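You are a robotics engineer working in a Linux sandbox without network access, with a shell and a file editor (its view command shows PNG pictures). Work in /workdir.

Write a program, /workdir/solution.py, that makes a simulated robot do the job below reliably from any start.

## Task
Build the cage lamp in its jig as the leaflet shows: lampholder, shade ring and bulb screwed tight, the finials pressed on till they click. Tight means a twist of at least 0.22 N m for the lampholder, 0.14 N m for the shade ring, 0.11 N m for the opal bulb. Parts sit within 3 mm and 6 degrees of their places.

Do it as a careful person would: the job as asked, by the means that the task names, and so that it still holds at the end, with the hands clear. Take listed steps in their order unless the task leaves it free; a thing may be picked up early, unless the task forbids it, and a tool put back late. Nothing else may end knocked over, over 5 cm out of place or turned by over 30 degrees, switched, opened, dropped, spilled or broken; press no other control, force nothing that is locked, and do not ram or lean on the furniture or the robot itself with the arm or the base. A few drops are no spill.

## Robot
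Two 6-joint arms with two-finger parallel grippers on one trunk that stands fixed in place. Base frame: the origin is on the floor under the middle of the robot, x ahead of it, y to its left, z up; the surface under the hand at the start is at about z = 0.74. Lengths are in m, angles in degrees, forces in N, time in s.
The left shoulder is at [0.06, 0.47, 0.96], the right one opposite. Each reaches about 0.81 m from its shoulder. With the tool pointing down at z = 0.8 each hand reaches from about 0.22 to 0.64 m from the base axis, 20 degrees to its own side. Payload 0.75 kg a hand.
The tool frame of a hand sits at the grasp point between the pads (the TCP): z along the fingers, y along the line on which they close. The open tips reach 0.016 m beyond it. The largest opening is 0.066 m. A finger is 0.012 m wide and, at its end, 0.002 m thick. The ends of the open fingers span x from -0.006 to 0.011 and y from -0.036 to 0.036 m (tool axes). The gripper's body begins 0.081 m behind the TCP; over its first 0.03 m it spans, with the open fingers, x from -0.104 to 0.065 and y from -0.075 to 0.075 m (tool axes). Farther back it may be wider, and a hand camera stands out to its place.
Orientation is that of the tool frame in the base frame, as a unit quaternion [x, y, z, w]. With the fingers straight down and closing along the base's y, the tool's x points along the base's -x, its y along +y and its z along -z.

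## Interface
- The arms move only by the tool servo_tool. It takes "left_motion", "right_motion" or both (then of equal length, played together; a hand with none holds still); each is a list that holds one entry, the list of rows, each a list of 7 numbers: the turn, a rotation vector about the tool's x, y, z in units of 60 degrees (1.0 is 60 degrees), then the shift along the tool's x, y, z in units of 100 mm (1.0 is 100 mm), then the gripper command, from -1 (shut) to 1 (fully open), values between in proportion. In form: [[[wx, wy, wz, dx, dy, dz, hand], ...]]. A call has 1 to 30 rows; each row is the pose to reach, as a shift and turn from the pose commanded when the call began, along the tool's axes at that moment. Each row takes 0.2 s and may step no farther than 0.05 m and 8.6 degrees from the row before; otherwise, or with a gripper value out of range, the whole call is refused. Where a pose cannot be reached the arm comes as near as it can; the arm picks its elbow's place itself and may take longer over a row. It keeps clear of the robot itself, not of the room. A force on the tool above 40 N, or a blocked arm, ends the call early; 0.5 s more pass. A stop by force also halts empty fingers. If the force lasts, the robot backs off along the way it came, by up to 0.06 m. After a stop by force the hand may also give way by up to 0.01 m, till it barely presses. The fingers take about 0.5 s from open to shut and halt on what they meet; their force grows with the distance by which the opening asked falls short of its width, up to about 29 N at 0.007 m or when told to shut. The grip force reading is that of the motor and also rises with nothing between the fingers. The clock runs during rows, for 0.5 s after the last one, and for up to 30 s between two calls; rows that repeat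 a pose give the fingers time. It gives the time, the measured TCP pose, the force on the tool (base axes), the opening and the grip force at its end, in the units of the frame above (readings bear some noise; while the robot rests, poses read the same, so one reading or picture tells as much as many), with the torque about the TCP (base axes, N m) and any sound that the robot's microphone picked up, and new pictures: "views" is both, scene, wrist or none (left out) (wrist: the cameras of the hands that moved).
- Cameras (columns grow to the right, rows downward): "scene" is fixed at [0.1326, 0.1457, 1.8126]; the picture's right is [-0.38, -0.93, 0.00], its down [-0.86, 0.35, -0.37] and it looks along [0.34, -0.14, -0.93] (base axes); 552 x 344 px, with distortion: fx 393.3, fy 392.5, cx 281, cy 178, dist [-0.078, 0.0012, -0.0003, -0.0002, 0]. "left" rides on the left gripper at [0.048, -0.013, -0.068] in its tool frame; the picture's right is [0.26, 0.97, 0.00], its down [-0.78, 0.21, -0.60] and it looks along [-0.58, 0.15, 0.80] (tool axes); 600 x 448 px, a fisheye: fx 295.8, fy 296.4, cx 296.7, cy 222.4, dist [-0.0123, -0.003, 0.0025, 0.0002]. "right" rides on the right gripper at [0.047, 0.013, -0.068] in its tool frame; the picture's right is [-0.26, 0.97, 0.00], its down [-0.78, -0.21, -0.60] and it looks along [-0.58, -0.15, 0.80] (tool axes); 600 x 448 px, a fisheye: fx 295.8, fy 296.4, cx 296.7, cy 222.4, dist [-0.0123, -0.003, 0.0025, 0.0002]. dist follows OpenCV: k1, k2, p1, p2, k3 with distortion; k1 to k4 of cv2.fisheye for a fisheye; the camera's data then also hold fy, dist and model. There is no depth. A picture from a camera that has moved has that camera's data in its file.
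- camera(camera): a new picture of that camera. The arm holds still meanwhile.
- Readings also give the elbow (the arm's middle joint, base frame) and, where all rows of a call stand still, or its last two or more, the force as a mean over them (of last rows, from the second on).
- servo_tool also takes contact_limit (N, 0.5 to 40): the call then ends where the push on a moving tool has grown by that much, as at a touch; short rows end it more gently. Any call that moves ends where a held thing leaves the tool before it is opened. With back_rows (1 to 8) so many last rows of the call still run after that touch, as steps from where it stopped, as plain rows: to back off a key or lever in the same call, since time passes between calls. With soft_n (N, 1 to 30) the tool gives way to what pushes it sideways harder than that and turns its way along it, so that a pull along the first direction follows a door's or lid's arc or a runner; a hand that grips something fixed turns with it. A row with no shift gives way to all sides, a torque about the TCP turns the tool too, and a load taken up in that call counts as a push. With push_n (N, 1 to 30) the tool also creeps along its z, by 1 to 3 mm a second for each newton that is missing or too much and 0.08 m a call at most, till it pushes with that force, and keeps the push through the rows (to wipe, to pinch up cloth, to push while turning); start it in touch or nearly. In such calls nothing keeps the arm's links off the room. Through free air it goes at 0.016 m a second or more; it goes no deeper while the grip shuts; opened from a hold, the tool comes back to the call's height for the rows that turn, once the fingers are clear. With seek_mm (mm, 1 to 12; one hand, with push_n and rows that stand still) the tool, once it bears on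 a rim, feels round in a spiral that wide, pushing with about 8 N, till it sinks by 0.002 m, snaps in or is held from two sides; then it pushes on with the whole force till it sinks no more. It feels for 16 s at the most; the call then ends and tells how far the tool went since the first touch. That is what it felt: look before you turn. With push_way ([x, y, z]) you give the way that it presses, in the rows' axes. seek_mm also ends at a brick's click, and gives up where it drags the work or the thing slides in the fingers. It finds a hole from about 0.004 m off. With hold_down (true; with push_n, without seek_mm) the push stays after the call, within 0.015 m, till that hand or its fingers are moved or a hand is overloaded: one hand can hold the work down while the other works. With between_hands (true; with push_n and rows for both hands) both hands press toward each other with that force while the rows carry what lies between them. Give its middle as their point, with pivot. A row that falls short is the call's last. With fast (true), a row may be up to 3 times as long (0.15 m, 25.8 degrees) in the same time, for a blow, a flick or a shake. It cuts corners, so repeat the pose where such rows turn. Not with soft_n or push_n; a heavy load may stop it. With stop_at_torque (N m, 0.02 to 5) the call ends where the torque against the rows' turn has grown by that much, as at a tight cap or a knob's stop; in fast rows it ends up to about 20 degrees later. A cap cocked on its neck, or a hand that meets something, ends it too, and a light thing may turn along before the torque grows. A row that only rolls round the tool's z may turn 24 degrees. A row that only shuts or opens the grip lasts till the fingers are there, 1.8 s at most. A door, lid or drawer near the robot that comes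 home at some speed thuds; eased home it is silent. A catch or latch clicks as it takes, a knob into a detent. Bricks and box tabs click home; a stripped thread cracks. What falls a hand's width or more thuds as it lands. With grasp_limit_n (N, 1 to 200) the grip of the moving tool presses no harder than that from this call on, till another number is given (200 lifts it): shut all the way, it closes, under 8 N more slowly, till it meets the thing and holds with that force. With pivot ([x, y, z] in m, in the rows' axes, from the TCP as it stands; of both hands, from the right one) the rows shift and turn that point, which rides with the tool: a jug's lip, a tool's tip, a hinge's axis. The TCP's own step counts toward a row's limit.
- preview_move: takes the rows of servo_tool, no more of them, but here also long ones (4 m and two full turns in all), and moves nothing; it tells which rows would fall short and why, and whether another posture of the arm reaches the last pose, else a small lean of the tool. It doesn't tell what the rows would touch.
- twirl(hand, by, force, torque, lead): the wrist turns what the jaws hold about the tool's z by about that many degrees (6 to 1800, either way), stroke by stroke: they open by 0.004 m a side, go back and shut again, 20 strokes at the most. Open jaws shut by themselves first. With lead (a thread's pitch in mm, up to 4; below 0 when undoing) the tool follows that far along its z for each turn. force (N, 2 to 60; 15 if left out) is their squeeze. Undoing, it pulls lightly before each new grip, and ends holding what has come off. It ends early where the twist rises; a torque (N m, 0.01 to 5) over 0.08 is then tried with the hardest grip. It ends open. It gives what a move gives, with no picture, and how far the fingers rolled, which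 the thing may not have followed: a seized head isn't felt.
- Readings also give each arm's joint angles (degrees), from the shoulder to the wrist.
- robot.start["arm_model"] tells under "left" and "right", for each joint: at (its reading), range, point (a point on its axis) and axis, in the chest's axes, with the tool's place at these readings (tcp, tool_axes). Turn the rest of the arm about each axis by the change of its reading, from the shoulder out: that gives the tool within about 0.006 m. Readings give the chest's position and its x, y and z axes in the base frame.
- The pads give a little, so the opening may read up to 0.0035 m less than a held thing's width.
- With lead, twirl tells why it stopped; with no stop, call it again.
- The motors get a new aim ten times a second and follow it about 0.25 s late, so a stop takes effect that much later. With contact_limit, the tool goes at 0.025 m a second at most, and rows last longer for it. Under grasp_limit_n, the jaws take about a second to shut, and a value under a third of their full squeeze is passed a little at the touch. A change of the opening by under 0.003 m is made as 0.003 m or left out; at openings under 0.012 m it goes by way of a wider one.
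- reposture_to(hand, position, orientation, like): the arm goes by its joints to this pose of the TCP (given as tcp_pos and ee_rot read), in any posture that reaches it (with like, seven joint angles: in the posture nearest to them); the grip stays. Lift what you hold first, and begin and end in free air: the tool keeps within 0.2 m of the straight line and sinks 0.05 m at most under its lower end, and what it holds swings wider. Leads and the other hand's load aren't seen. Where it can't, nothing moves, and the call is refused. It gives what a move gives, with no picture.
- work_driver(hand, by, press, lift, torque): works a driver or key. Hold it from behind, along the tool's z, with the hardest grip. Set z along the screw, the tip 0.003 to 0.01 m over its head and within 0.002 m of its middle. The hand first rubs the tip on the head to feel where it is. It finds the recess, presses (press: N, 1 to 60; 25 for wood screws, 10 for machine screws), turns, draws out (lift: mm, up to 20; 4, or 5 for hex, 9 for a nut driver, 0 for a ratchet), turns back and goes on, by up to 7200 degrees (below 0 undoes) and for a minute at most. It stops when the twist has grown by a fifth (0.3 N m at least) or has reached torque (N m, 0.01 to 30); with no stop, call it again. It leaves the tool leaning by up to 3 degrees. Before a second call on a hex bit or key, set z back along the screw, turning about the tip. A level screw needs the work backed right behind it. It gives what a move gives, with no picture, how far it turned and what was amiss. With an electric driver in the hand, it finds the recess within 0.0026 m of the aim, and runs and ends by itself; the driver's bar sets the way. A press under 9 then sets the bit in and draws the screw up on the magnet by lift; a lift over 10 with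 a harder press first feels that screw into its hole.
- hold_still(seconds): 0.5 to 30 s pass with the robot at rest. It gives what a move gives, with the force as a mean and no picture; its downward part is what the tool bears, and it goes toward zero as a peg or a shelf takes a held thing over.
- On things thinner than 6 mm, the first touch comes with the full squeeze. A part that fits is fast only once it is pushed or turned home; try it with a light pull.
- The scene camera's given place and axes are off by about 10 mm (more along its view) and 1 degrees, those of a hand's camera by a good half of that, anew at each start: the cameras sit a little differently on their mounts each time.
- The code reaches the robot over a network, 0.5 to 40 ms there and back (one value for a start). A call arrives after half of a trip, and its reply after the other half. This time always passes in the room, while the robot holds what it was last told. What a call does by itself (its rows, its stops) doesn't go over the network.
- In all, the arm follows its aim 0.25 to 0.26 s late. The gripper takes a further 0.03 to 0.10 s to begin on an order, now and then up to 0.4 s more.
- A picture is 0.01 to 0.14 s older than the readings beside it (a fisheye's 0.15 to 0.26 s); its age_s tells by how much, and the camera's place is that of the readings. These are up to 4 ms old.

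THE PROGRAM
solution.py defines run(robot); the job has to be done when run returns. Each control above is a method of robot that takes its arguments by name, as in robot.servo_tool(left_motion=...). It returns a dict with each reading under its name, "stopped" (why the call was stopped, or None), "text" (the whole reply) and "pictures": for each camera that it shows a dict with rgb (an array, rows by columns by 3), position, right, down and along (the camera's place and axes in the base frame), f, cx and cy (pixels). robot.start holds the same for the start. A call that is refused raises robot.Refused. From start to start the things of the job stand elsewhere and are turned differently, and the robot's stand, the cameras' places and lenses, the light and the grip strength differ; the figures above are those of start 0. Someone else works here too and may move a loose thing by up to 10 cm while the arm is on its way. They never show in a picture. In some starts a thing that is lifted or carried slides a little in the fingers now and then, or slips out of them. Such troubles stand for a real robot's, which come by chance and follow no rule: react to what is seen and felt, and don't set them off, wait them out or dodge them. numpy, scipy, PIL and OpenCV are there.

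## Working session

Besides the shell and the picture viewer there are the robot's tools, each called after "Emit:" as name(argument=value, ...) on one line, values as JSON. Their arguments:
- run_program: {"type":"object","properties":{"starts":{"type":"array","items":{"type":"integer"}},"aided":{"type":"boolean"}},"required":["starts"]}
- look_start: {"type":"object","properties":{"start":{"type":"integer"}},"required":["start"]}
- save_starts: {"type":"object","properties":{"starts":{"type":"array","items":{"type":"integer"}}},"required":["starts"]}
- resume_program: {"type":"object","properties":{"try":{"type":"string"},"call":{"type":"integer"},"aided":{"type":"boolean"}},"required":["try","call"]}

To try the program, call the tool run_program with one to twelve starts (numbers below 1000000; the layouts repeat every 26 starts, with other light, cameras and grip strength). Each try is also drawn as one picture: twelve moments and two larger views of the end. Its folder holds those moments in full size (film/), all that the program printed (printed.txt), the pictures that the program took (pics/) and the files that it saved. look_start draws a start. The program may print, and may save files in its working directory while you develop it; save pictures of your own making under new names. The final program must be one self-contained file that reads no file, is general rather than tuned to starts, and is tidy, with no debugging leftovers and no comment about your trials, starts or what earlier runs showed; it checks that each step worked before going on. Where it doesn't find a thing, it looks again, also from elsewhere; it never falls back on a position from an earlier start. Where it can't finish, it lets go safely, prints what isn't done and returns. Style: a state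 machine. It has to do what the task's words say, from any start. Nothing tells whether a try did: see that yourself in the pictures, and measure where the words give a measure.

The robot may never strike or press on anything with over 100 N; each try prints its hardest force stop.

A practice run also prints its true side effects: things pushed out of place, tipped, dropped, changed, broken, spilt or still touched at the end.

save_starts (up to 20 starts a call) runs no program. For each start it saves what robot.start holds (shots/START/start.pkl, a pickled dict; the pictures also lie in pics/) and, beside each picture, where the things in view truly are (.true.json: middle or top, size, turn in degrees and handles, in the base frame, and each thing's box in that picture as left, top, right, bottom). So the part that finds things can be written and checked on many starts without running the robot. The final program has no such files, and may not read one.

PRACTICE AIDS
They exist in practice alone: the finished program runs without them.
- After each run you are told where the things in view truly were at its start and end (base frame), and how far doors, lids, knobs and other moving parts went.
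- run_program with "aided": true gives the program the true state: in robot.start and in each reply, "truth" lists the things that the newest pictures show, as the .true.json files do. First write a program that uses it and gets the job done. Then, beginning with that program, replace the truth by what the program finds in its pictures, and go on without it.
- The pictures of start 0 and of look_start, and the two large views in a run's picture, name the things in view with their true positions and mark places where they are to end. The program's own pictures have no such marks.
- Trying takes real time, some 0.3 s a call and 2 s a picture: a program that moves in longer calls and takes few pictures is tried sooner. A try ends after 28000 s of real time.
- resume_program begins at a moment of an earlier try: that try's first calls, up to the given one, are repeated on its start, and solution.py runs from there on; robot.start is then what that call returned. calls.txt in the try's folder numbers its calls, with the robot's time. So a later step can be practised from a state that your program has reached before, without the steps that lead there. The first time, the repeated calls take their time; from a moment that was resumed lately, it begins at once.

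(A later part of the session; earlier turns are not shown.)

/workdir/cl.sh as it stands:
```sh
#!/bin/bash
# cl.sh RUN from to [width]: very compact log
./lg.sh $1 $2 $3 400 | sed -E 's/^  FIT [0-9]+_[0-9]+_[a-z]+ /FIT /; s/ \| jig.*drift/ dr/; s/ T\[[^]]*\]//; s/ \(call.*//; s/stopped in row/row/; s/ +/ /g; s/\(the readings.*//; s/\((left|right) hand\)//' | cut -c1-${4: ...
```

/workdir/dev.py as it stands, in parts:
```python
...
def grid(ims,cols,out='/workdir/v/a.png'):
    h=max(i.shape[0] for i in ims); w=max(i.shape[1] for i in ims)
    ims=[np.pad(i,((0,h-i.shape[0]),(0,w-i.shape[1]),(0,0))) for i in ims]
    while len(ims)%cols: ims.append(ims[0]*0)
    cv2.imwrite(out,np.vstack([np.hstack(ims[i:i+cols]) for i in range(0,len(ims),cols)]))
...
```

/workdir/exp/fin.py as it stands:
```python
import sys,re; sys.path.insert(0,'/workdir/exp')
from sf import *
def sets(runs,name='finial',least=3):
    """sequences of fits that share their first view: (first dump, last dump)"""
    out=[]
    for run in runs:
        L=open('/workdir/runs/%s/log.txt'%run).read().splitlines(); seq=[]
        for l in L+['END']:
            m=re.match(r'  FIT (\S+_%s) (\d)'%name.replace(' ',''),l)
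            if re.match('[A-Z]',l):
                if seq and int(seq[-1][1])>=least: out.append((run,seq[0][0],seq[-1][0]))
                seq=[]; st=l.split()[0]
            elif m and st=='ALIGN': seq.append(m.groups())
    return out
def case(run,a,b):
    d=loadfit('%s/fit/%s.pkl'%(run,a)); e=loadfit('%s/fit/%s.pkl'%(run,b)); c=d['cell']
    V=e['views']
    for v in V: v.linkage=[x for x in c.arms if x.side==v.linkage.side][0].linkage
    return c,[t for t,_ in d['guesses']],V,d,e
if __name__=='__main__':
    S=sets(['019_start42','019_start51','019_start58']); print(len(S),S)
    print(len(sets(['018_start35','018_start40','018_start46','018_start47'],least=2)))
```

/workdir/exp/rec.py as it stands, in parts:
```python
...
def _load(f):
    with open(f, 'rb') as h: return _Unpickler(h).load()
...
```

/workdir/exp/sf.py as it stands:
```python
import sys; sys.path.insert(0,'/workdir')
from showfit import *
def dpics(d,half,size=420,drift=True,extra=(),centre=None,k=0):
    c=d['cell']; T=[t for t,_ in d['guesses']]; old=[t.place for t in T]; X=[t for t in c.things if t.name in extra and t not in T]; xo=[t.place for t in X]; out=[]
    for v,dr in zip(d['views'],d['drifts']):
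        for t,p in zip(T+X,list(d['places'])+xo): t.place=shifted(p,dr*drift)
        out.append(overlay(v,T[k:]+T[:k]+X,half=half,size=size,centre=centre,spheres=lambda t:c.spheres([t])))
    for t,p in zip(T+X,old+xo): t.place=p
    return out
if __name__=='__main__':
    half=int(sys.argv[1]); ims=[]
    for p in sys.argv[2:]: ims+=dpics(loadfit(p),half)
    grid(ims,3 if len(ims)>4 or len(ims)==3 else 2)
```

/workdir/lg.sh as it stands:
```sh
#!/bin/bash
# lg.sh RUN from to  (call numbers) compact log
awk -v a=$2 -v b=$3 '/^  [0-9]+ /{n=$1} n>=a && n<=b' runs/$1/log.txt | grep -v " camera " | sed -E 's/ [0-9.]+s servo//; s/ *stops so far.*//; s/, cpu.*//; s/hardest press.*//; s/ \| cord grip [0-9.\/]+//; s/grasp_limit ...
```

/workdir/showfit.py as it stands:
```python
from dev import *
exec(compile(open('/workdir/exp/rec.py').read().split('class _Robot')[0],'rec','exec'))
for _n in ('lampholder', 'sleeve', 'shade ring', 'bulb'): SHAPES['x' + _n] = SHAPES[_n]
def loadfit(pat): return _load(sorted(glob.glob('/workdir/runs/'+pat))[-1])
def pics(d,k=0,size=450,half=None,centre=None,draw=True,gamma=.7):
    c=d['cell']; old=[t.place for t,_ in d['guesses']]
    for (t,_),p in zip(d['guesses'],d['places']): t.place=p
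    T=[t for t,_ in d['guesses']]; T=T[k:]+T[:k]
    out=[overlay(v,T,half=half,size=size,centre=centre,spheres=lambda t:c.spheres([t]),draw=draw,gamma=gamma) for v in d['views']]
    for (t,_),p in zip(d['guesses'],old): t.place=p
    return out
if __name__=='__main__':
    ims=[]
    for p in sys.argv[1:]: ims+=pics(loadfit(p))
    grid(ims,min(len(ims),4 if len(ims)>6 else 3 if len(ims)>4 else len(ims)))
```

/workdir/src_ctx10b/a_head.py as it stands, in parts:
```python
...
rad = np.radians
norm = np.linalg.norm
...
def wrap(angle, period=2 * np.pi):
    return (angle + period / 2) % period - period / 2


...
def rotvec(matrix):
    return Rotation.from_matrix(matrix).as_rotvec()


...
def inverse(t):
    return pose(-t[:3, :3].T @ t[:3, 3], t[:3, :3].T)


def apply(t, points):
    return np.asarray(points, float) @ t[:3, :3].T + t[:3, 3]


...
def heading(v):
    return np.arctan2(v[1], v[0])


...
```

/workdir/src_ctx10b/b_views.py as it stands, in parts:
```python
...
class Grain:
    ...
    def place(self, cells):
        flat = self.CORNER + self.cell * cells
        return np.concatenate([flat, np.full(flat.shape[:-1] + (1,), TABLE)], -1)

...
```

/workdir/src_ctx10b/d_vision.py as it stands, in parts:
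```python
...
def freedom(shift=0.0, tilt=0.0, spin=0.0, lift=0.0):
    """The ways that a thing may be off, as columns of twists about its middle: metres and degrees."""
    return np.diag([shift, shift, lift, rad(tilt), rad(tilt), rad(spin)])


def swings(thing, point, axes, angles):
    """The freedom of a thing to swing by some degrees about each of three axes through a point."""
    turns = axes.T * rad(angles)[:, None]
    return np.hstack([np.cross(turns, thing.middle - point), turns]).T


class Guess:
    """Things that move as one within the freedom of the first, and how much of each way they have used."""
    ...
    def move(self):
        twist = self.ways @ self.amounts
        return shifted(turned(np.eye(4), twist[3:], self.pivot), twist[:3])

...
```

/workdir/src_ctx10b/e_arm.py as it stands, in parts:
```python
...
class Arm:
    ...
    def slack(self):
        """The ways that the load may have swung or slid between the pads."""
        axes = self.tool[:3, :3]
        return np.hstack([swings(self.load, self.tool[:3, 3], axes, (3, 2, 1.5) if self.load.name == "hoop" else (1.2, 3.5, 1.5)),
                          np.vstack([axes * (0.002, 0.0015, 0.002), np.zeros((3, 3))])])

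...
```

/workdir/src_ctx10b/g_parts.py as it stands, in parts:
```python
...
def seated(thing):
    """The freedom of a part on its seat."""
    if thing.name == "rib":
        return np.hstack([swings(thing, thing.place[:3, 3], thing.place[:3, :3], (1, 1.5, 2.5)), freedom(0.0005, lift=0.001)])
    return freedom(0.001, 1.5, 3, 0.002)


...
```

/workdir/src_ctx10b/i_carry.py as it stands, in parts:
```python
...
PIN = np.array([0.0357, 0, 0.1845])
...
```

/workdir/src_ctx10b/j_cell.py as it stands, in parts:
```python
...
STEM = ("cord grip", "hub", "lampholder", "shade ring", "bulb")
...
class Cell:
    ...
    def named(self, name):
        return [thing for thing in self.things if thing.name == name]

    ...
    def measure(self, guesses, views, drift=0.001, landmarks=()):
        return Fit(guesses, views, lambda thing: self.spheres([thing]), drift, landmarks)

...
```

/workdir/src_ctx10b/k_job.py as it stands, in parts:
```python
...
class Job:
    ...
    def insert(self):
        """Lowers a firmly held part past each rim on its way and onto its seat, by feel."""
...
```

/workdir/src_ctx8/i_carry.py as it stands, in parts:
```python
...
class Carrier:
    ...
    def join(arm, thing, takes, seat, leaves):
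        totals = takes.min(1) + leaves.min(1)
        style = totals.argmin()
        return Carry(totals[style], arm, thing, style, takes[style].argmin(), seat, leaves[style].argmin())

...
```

```bash
cd /workdir && export OMP_NUM_THREADS=1; cat > exp/fin2.py <<'P'
import sys; sys.path.insert(0,'/workdir/exp')
from fin import *
def rel(fit,f,rib): return (fit.places[f][:3,3]-apply(fit.places[rib],PIN))*1e3
def v0(c,arm,f,rib,V):
    jig,stem=c.jig,[t for t in c.fitted if t.name in STEM]
    G=[Guess([f],arm.slack()),Guess([rib],seated(rib)),Guess([jig]),Guess(stem,np.hstack([swings(stem[0],jig.middle,np.eye(3),(.4,.4,0)),freedom(.0003)]))]
    return c.measure(G,V,.0016,[jig]+stem)
def v1(c,arm,f,rib,V,dr=.002):
    hoop=c.named('hoop')[0]
    G=[Guess([f],arm.slack()*1.3),Guess([rib],swings(rib,rib.place[:3,3],rib.place[:3,:3],(.7,1,1.5))),Guess([hoop],freedom(.001,.3,1))]
    return c.measure(G,V,dr,[hoop])
def v2(c,arm,f,rib,V,dr=.002):
    hoop=c.named('hoop')[0]
    G=[Guess([f],arm.slack()*1.3),Guess([rib],swings(rib,rib.place[:3,3],rib.place[:3,:3],(.7,1,1.5))),Guess([hoop],freedom(.001,.3,1)),Guess([t for t in c.named('rib') if t is not rib])]
    return c.measure(G[:3],V,dr,[hoop]+c.named('rib'))
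def evaluate(variants,runs=('019_start42','019_start51','019_start58'),skip=('1221','1237','1253','1262','0822'),verbose=True):
    tot={v.__name__:[] for v in variants}
    for run,a,b in sets(runs):
        if a[:4] in skip: continue
        c,T,V,d,e=case(run,a,b); f,rib=T[:2]; arm=c.holder; line='%s %s'%(run[-2:],a[:4])
        for var in variants:
            fits=[var(c,arm,f,rib,[V[0],v]) for v in V[1:]]+[var(c,arm,f,rib,V)]
            R=np.array([rel(x,f,rib) for x in fits]); dev=norm(R[:-1]-R[-1],axis=1); tot[var.__name__]+=list(dev)
            line+=' | %s %s f%.2f r%.2f'%(np.round(R[-1],1),np.round(dev,1),fits[-1].support[f],fits[-1].support[rib])
        if verbose: print(re.sub(' +',' ',line),flush=True)
    for k,x in tot.items(): print(k,'median %.2f mean %.2f >1.5: %d of %d'%(np.median(x),np.mean(x),(np.array(x)>1.5).sum(),len(x)))
if __name__=='__main__': evaluate([v0,v1])
P
time python exp/fin2.py
```

```text
42 1112 | [ 0.1 2. 11.4] [4.2 1.6 2.1] f0.66 r0.77 | [ 0. 1.4 10.7] [0.8 0.6 1.4] f0.67 r0.79
42 1131 | [ 1. -0.2 14. ] [0.5 1.9 1.8] f0.79 r0.81 | [ 1.1 -0.2 12.9] [1. 2.4 1.2] f0.74 r0.76
42 1143 | [ 1. 1. 12.3] [1.9 1.8 2.1] f0.82 r0.74 | [ 1.1 1.3 11.4] [0.2 0.6 2.4] f0.82 r0.75
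42 1152 | [ 3.8 0.7 11.6] [0.4 1.1 1.2] f0.81 r0.81 | [ 3.5 0.8 10.4] [0.2 0.2 1. ] f0.82 r0.77
42 1172 | [-2.3 -0.6 12.8] [0.2 1.2 0. ] f0.86 r0.80 | [-2.2 -0.7 12.2] [0.4 1.1 0.4] f0.87 r0.76
42 1196 | [ 1. -6.1 11.6] [5.4 1.6] f0.60 r0.71 | [ 1.5 -6.1 9.6] [5.3 0.2] f0.80 r0.73
42 1297 | [-1. -0.6 12.7] [1.2 0.4 1.3] f0.76 r0.73 | [-1. -0.2 12.7] [0.3 0.3 1. ] f0.81 r0.72
42 1306 | [1.2 1.3 9.4] [1.2 0.6 0.8] f0.75 r0.74 | [1.4 1.5 9. ] [0.9 0.6 0.6] f0.76 r0.72
42 1329 | [-2.4 -3.4 9.4] [0.4 5.5] f0.78 r0.87 | [-3.4 -0.6 8.1] [1.6 2. ] f0.79 r0.83
42 1348 | [-1.9 1.5 10.1] [2.5 2.8] f0.68 r0.63 | [-1.3 2.1 9. ] [0.4 0.5] f0.82 r0.62
51 0681 | [-0.7 0.3 8.9] [1.2 1.2 0.8] f0.77 r0.83 | [-0.4 0.3 8.3] [0.8 0.3 0.9] f0.67 r0.84
51 0701 | [-3.7 0.3 11.2] [3.8 1.4 5.7] f0.86 r0.84 | [-3.6 0.1 10.5] [0.4 0.8 0.2] f0.82 r0.84
51 0719 | [-2. 2.1 6.5] [0.2 0.4] f0.83 r0.79 | [-2.1 2.1 6.9] [0.2 0.5] f0.84 r0.80
51 0736 | [-1.5 -0.6 12.1] [0.6 1. 0.7] f0.84 r0.79 | [-1.5 -0.6 12.7] [0.2 0.2 0.1] f0.86 r0.81
51 0761 | [ 1.4 3.3 11.6] [0.8 0.9] f0.81 r0.68 | [ 1.4 3.2 11.3] [0.4 1.7] f0.79 r0.67
51 0790 | [-4.1 2.5 10.5] [1.3 0.6 1. ] f0.83 r0.73 | [-4.5 2.3 10.9] [0.9 0.3 0.6] f0.83 r0.74
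58 0793 | [-0.2 -0.6 11.9] [0.4 1. ] f0.88 r0.81 | [ 0.4 -0.3 9.5] [0.3 0.4] f0.79 r0.76
58 0811 | [-0.6 -1. 12.1] [3.7 6.4] f0.58 r0.71 | [ 1.8 -2.8 8.9] [1.3 0.6] f0.80 r0.70
58 0852 | [-3.4 -0.1 16.6] [ 8.7 10.5 8.1] f0.54 r0.76 | [-1.8 -0.1 10.4] [3.8 4.5 2.8] f0.54 r0.74
58 0865 | [-1.1 -4.6 14.1] [3.2 3.3 3.9] f0.63 r0.72 | [-1.8 -4.1 13.4] [4.2 5.5 1.2] f0.63 r0.70
58 0873 | [ 0.9 0.7 14.4] [7.6 5.7 6.1] f0.56 r0.74 | [ 3.3 -0.3 9.6] [2.1 4.2 3.2] f0.61 r0.65
58 0883 | [ 2.7 -2.1 7.8] [0.7 2.3] f0.54 r0.70 | [0.6 0.2 5.9] [1.1 2.2] f0.48 r0.69
58 0890 | [-1.5 3.2 13.3] [1.7 3.6] f0.76 r0.73 | [-1.2 1.6 13.7] [2.4 1. ] f0.65 r0.67
58 0899 | [ 2.2 -2.9 11. ] [1.2 1.8 4.3] f0.64 r0.77 | [ 1.5 -2.8 9. ] [0.9 6.7 5.7] f0.61 r0.74
58 0908 | [4.8 1.3 8.4] [1.7 2.9] f0.72 r0.78 | [3.4 2.1 6.9] [0.5 1. ] f0.63 r0.77
58 0917 | [ 3.1 -0.8 12.6] [0.2 4.8] f0.69 r0.81 | [ 2.9 -0.4 9.9] [1.7 1.2] f0.59 r0.74
v0 median 1.61 mean 2.40 >1.5: 34 of 67
v1 median 0.88 mean 1.41 >1.5: 19 of 67
real	0m43.638s
user	0m41.974s
sys	0m0.241s
```

```bash
cd /workdir && export OMP_NUM_THREADS=1; cat >> exp/fin2.py <<'P'
def look(var,keys,half=75,size=400,pair=None):
    ims=[]
    for run,a,b in sets(['019_start42','019_start51','019_start58']):
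        if a[:4] not in keys: continue
        c,T,V,d,e=case(run,a,b); f,rib=T[:2]; V=[V[k] for k in pair] if pair else V; fit=var(c,c.holder,f,rib,V); T=list(fit.places)
        d=dict(cell=c,guesses=[(t,0) for t in T],views=V,drifts=fit.drifts,places=[fit.places[t] for t in T])
        print(a,rel(fit,f,rib),fit.drifts.ravel()*1e3,[round(float(x),2) for x in fit.support.values()])
        row=dpics(d,half,size=size,centre=apply(rib.place,PIN)); ims+=row+[row[0]*0]*(4-len(row))
    grid(ims,4)
P
sed -i "s/^if __name__=='__main__': evaluate.*//" exp/fin2.py; python - <<'P'
import sys; sys.path.insert(0,'/workdir/exp')
from fin2 import *
look(v1,['1196','0852','1131'],size=370)
P
```

```text
1131_83_finial [ 1.14 -0.2  12.87] [-0.77  0.09  1.26  0.15  1.62  1.39 -0.01  1.17  3.05  1.97  2.68  0.94] [0.74, 0.76, 0.69]
1196_97_finial [ 1.5  -6.06  9.56] [ 0.02  0.28  1.06  0.74 -0.29  2.29  0.17 -0.58  2.29] [0.8, 0.73, 0.67]
0852_87_finial [-1.8  -0.05 10.41] [-1.06  0.78  2.71 -0.07  1.03  2.77  0.57  0.73  2.7  -0.32  2.11  3.08] [0.54, 0.74, 0.69]
```

View /workdir/v/a.png

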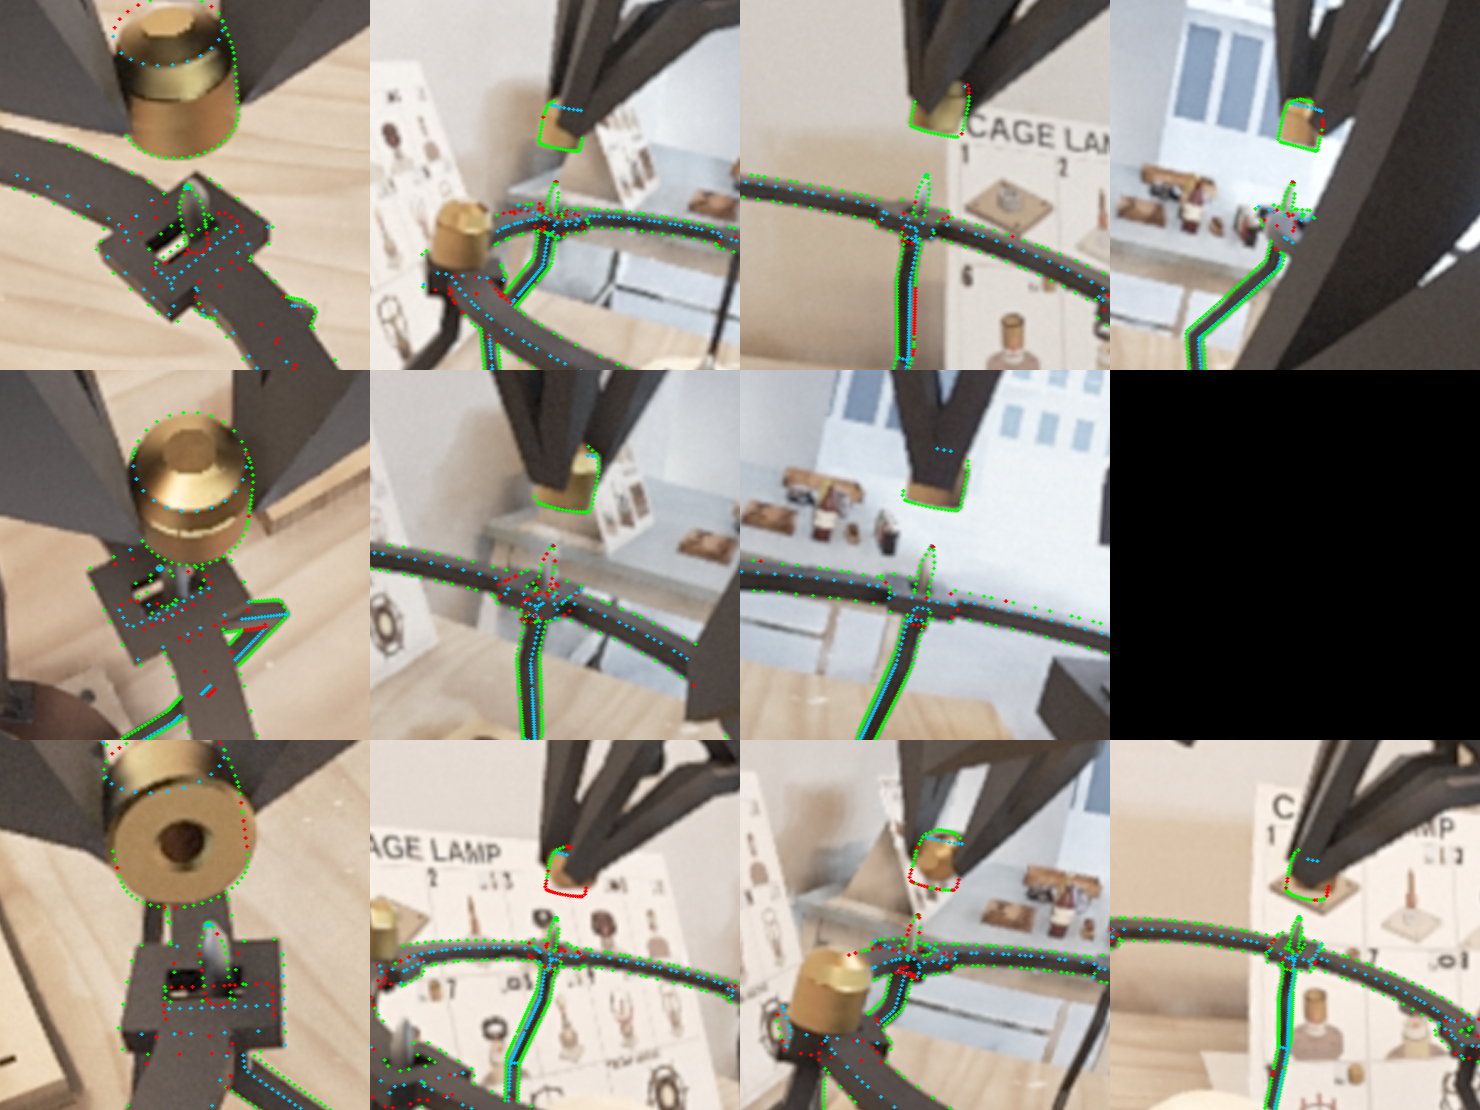

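```bash
cd /workdir && export OMP_NUM_THREADS=1; python - <<'P'
import sys; sys.path.insert(0,'/workdir/exp')
from fin2 import *
def pin(c,place,seat):
    return (apply(inverse(seat),apply(place,PIN))-PIN)[:2]*1e3, np.degrees(rotvec(seat[:3,:3].T@place[:3,:3]))[2]
for run in ('018_start35','018_start40','018_start46','019_start42','019_start51','019_start58'):
    fs=sorted(glob.glob('runs/%s/fit/*hoop.pkl'%run),key=lambda f:int(f.split('_')[-2]))
    best=None
    for f in fs:
        d=_load(f) if False else loadfit(f[5:])
        if len(d['guesses'])>6 and d['guesses'][1][0].name=='rib' and (best is None or len(d['views'])>len(best['views'])): best=d
    d=best; out=[]
    for (t,_),p in zip(d['guesses'],d['places']):
        if t.name=='rib': a,s=pin(0,p,d['groups'][-1].move@t.seat.place); out.append('%.1f/%.1f/%.0f'%(*a,s))
    print(run,len(d['views']),' '.join(out))
for run,a,b in sets(['019_start42','019_start51','019_start58']):
    c,T,V,d,e=case(run,a,b); f,rib=T[:2]; fit=v1(c,c.holder,f,rib,V); h=c.named('hoop')[0]
    p=apply(inverse(fit.places[h]),apply(fit.places[rib],PIN))*1e3
    print('%s %.1f/%.1f r%.1f'%(a[:4],*pin(0,fit.places[rib],rib.seat.place)[0],norm(p[:2])),end=' | ')
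P
```

```text
018_start35 2 3.3/-0.7/-0 3.8/-2.0/-1 5.6/-1.3/-1 3.2/-1.2/-2 4.8/-1.5/-2 3.6/-1.8/-1
018_start40 2 5.2/2.3/1 3.6/1.8/1 2.7/1.5/0 1.5/0.5/-0 3.1/-0.4/-0 5.5/-0.2/0
018_start46 3 4.5/-0.3/1 4.3/0.5/0 3.9/-0.7/0 3.1/-0.6/0 3.5/0.6/-0 3.3/1.9/-2
019_start42 4 2.4/3.5/3 2.9/2.9/3 2.8/2.1/3 3.4/2.7/2 3.7/3.2/2 3.2/3.0/3
019_start51 4 2.8/0.2/1 3.7/-0.0/1 3.7/0.6/1 3.7/0.6/0 4.2/0.6/0 3.3/0.8/1
019_start58 4 2.6/1.8/2 3.9/1.3/2 3.6/2.6/1 4.3/2.3/2 3.2/2.2/2 3.3/1.1/2
1112 3.3/2.4 r78.9 | 1131 2.1/2.4 r78.1 | 1143 2.9/1.7 r78.5 | 1152 2.9/1.6 r78.7 | 1172 2.6/0.1 r78.9 | 1196 -1.0/1.5 r75.4 | 1221 -1.4/2.4 r74.2 | 1237 -0.6/2.8 r75.2 | 1253 0.8/2.9 r75.9 | 1262 -0.2/3.1 r76.1 | 1297 0.6/3.4 r77.4 | 1306 0.1/2.7 r76.8 | 1329 1.6/1.9 r76.0 | 1348 4.4/2.1 r80.1 | 0681 2.9/0.9 r78.8 | 0701 2.7/0.4 r78.6 | 0719 3.7/0.1 r80.0 | 0736 3.2/-0.3 r78.6 | 0761 3.5/-0.2 r78.3 | 0790 3.7/-0.2 r78.6 | 0793 3.0/1.4 r78.3 | 0811 -2.0/2.6 r73.4 | 0822 -0.1/4.7 r75.2 | 0852 3.7/2.8 r78.3 | 0865 4.5/3.2 r78.6 | 0873 1.1/3.8 r76.4 | 0883 2.9/3.1 r78.1 | 0890 0.9/3.1 r76.4 | 0899 2.5/2.1 r77.6 | 0908 2.6/2.0 r77.5 | 0917 1.3/2.3 r76.9 | 
```

```bash
cd /workdir && export OMP_NUM_THREADS=1; python - <<'P'
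import sys; sys.path.insert(0,'/workdir/exp')
from fin2 import *
for run in ('019_start42','019_start58','019_start51','019_start50'):
    fs=sorted(glob.glob('runs/%s/fit/*.pkl'%run),key=lambda f:int(f.split('_')[-2])); out=[]
    for f in fs:
        if not any(k in f for k in ('rib','hoop','bulb','sleeve','ring','hub','lampholder')): continue
        d=loadfit(f[5:]); c=d['cell']; T=[t for t,_ in d['guesses']]
        hub=[k for k,t in enumerate(T) if t.name=='hub']
        if not hub or not c.named('jig')[0] in T: continue
        y=lambda p: np.degrees(wrap(heading((inverse(c.jig.place)@p)[:,0]),rad(60)))
        s='%s%s:%.1f'%(f.split('/')[-1][:4].lstrip('0'),T[0].name[0],y(d['places'][hub[0]]))
        if T[0].name=='rib' and abs(T[0].place[2,3]-.824)<.003 and not c.holder: s+='(foot %.1f)'%np.degrees(wrap(heading(apply(inverse(c.jig.place),d['places'][0][:3,3]))-rad(30),rad(60)))
        out.append(s)
    print(run,'jig yaw %.1f'%np.degrees(heading(c.jig.place[:,0])),' '.join(out))
P
```

```text
019_start42 jig yaw -0.5 96h:1.4 98h:1.5 108h:-0.3 108h:5.3 108h:-2.8 119l:0.0 434s:-1.6 448s:-0.6 448s:-0.7 459s:-0.6 807b:-2.1 809b:-2.1 896r:-2.0 898r:-2.0 903r:-1.6 905r:-1.8 908r:-1.8 914r:-1.4 918r:-1.8(foot -1.9) 918r:-1.9 939r:-1.2 948r:-1.2 952r:-1.3(foot -0.2) 952r:-1.3 964r:-1.4 972r:-1.4 977r:-1.0 983r:-1.1 987r:-1.0(foot -1.8) 987r:-1.0 1008r:-0.7 1010r:-0.8 1016r:-0.5 1020r:-0.2(foot 0.4) 1020r:-0.2 1032r:-0.7 1039r:-0.4 1043r:-0.4(foot -0.6) 1043r:-0.2 1062r:-0.5 1070r:-0.6 1074r:-0.9(foot -0.1) 1074r:-2.5 1084h:-2.5 1086h:-2.5 1088h:-2.5 1096h:-2.5 1100h:-2.5 1100h:-2.5
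019_start58 jig yaw 0.6 102h:0.1 113h:0.5 113h:-1.6 113h:-1.8 122l:0.6 333s:-1.6 344s:-0.5 344s:-0.5 352s:-0.4 410b:-2.3 412b:-2.4 575r:-2.5 577r:-2.2 586r:-2.1 590r:-2.0(foot -2.4) 590r:-2.0 609r:-2.5 616r:-2.4 622r:-2.5 626r:-2.7(foot -1.2) 626r:-2.5 637r:-2.5 643r:-2.3 647r:-2.1(foot -2.4) 647r:-2.1 664r:-1.9 670r:-1.1 674r:-0.8(foot -0.9) 674r:-0.9 698r:-1.3 701r:-1.4 709r:-1.2 713r:-2.4(foot -2.0) 713r:-2.5 733r:-2.1 739r:-1.7 744r:-1.8 754r:-1.7 758r:-1.7(foot -1.8) 758r:-3.3 769h:-3.3 771h:-3.3 773h:-3.3 779h:-3.3 783h:-3.3 783h:-3.3
019_start51 jig yaw -0.2 91h:0.2 93h:0.2 104h:-1.0 104h:-2.9 104h:1.5 115l:-0.9 210s:-1.1 225s:-0.8 225s:-0.8 236s:-0.7 314b:-2.7 404r:-2.0 412r:-2.2 418r:-2.3 422r:-2.4(foot -2.3) 422r:-2.4 443r:-2.4 450r:-2.1 454r:-2.0(foot -1.3) 454r:-2.0 467r:-2.1 473r:-2.0 477r:-2.0(foot -3.0) 477r:-2.0 500r:-2.0 506r:-1.6 512r:-1.0 516r:-0.8(foot -0.7) 516r:-0.8 530r:-1.0 532r:-0.8 541r:-1.5 543r:-1.4 549r:-0.6 551r:-0.2 557r:-0.2 563r:-0.5 569r:-0.3 571r:-0.2 577r:-0.4 581r:-0.5(foot 0.2) 581r:-0.2 600r:-0.0 606r:0.1 612r:0.1 616r:0.0(foot -0.2) 616r:-1.0 630h:-1.0 632h:-1.0 634h:-1.0 643h:-1.0 647h:-1.0 649h:-1.0 651h:-1.0 656h:-1.0 658h:-1.0 660h:-1.0 668h:-1.0 672h:-1.0 672h:-1.0
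019_start50 jig yaw -0.2 111h:-0.3 113h:-0.3 121h:-0.8 121h:2.3 121h:-2.7 130l:-0.8 292s:-2.5 301s:-2.0 301s:-2.0 309s:-2.0 379b:-2.7 384b:-2.9 389b:-3.0 407b:-1.3 409b:-1.3 531r:-2.2 533r:-2.3 535r:-2.4 546r:-2.4 548r:-2.3 550r:-2.3 557r:-1.9 559r:-2.1 562r:-1.9 571r:-2.1 573r:-2.2 576r:-2.2 584r:-1.9 586r:-1.9 588r:-1.9 596r:-2.5 600r:-2.5(foot -2.9) 600r:-2.6 623r:-1.8 626r:-1.9 635r:-1.5 639r:-1.6(foot -1.0) 639r:-1.6 650r:-1.5 658r:-1.4 664r:-1.0 668r:-1.1(foot -2.7) 668r:-1.1 691r:-1.2 696r:-1.1 701r:-0.5 707r:-0.4 711r:-0.2(foot -0.5) 711r:-0.2 742r:-0.4 744r:-0.4 753r:-0.3 757r:-0.2(foot -0.0) 757r:-0.1 779r:-0.2 781r:-0.5 784r:-0.5 791r:-0.1 795r:-0.8(foot 0.4) 795r:-2.3
```

```bash
cd /workdir && export OMP_NUM_THREADS=1; ls runs/019_start50/fit | grep -E "^0(36|48|49|477)" | tr '\n' ' '; python - <<'P'
import sys; sys.path.insert(0,'/workdir/exp')
from sf import *
ims=[]
for p in ('0369','0489','0477'):
    d=loadfit('019_start50/fit/%s*'%p); ims+=dpics(d,200,size=480)
grid(ims,3)
P
```

```text
0360_28_bulb.pkl 0369_29_bulb.pkl 0477_35_rib.pkl 0489_36_rib.pkl 0496_37_rib.pkl 
```

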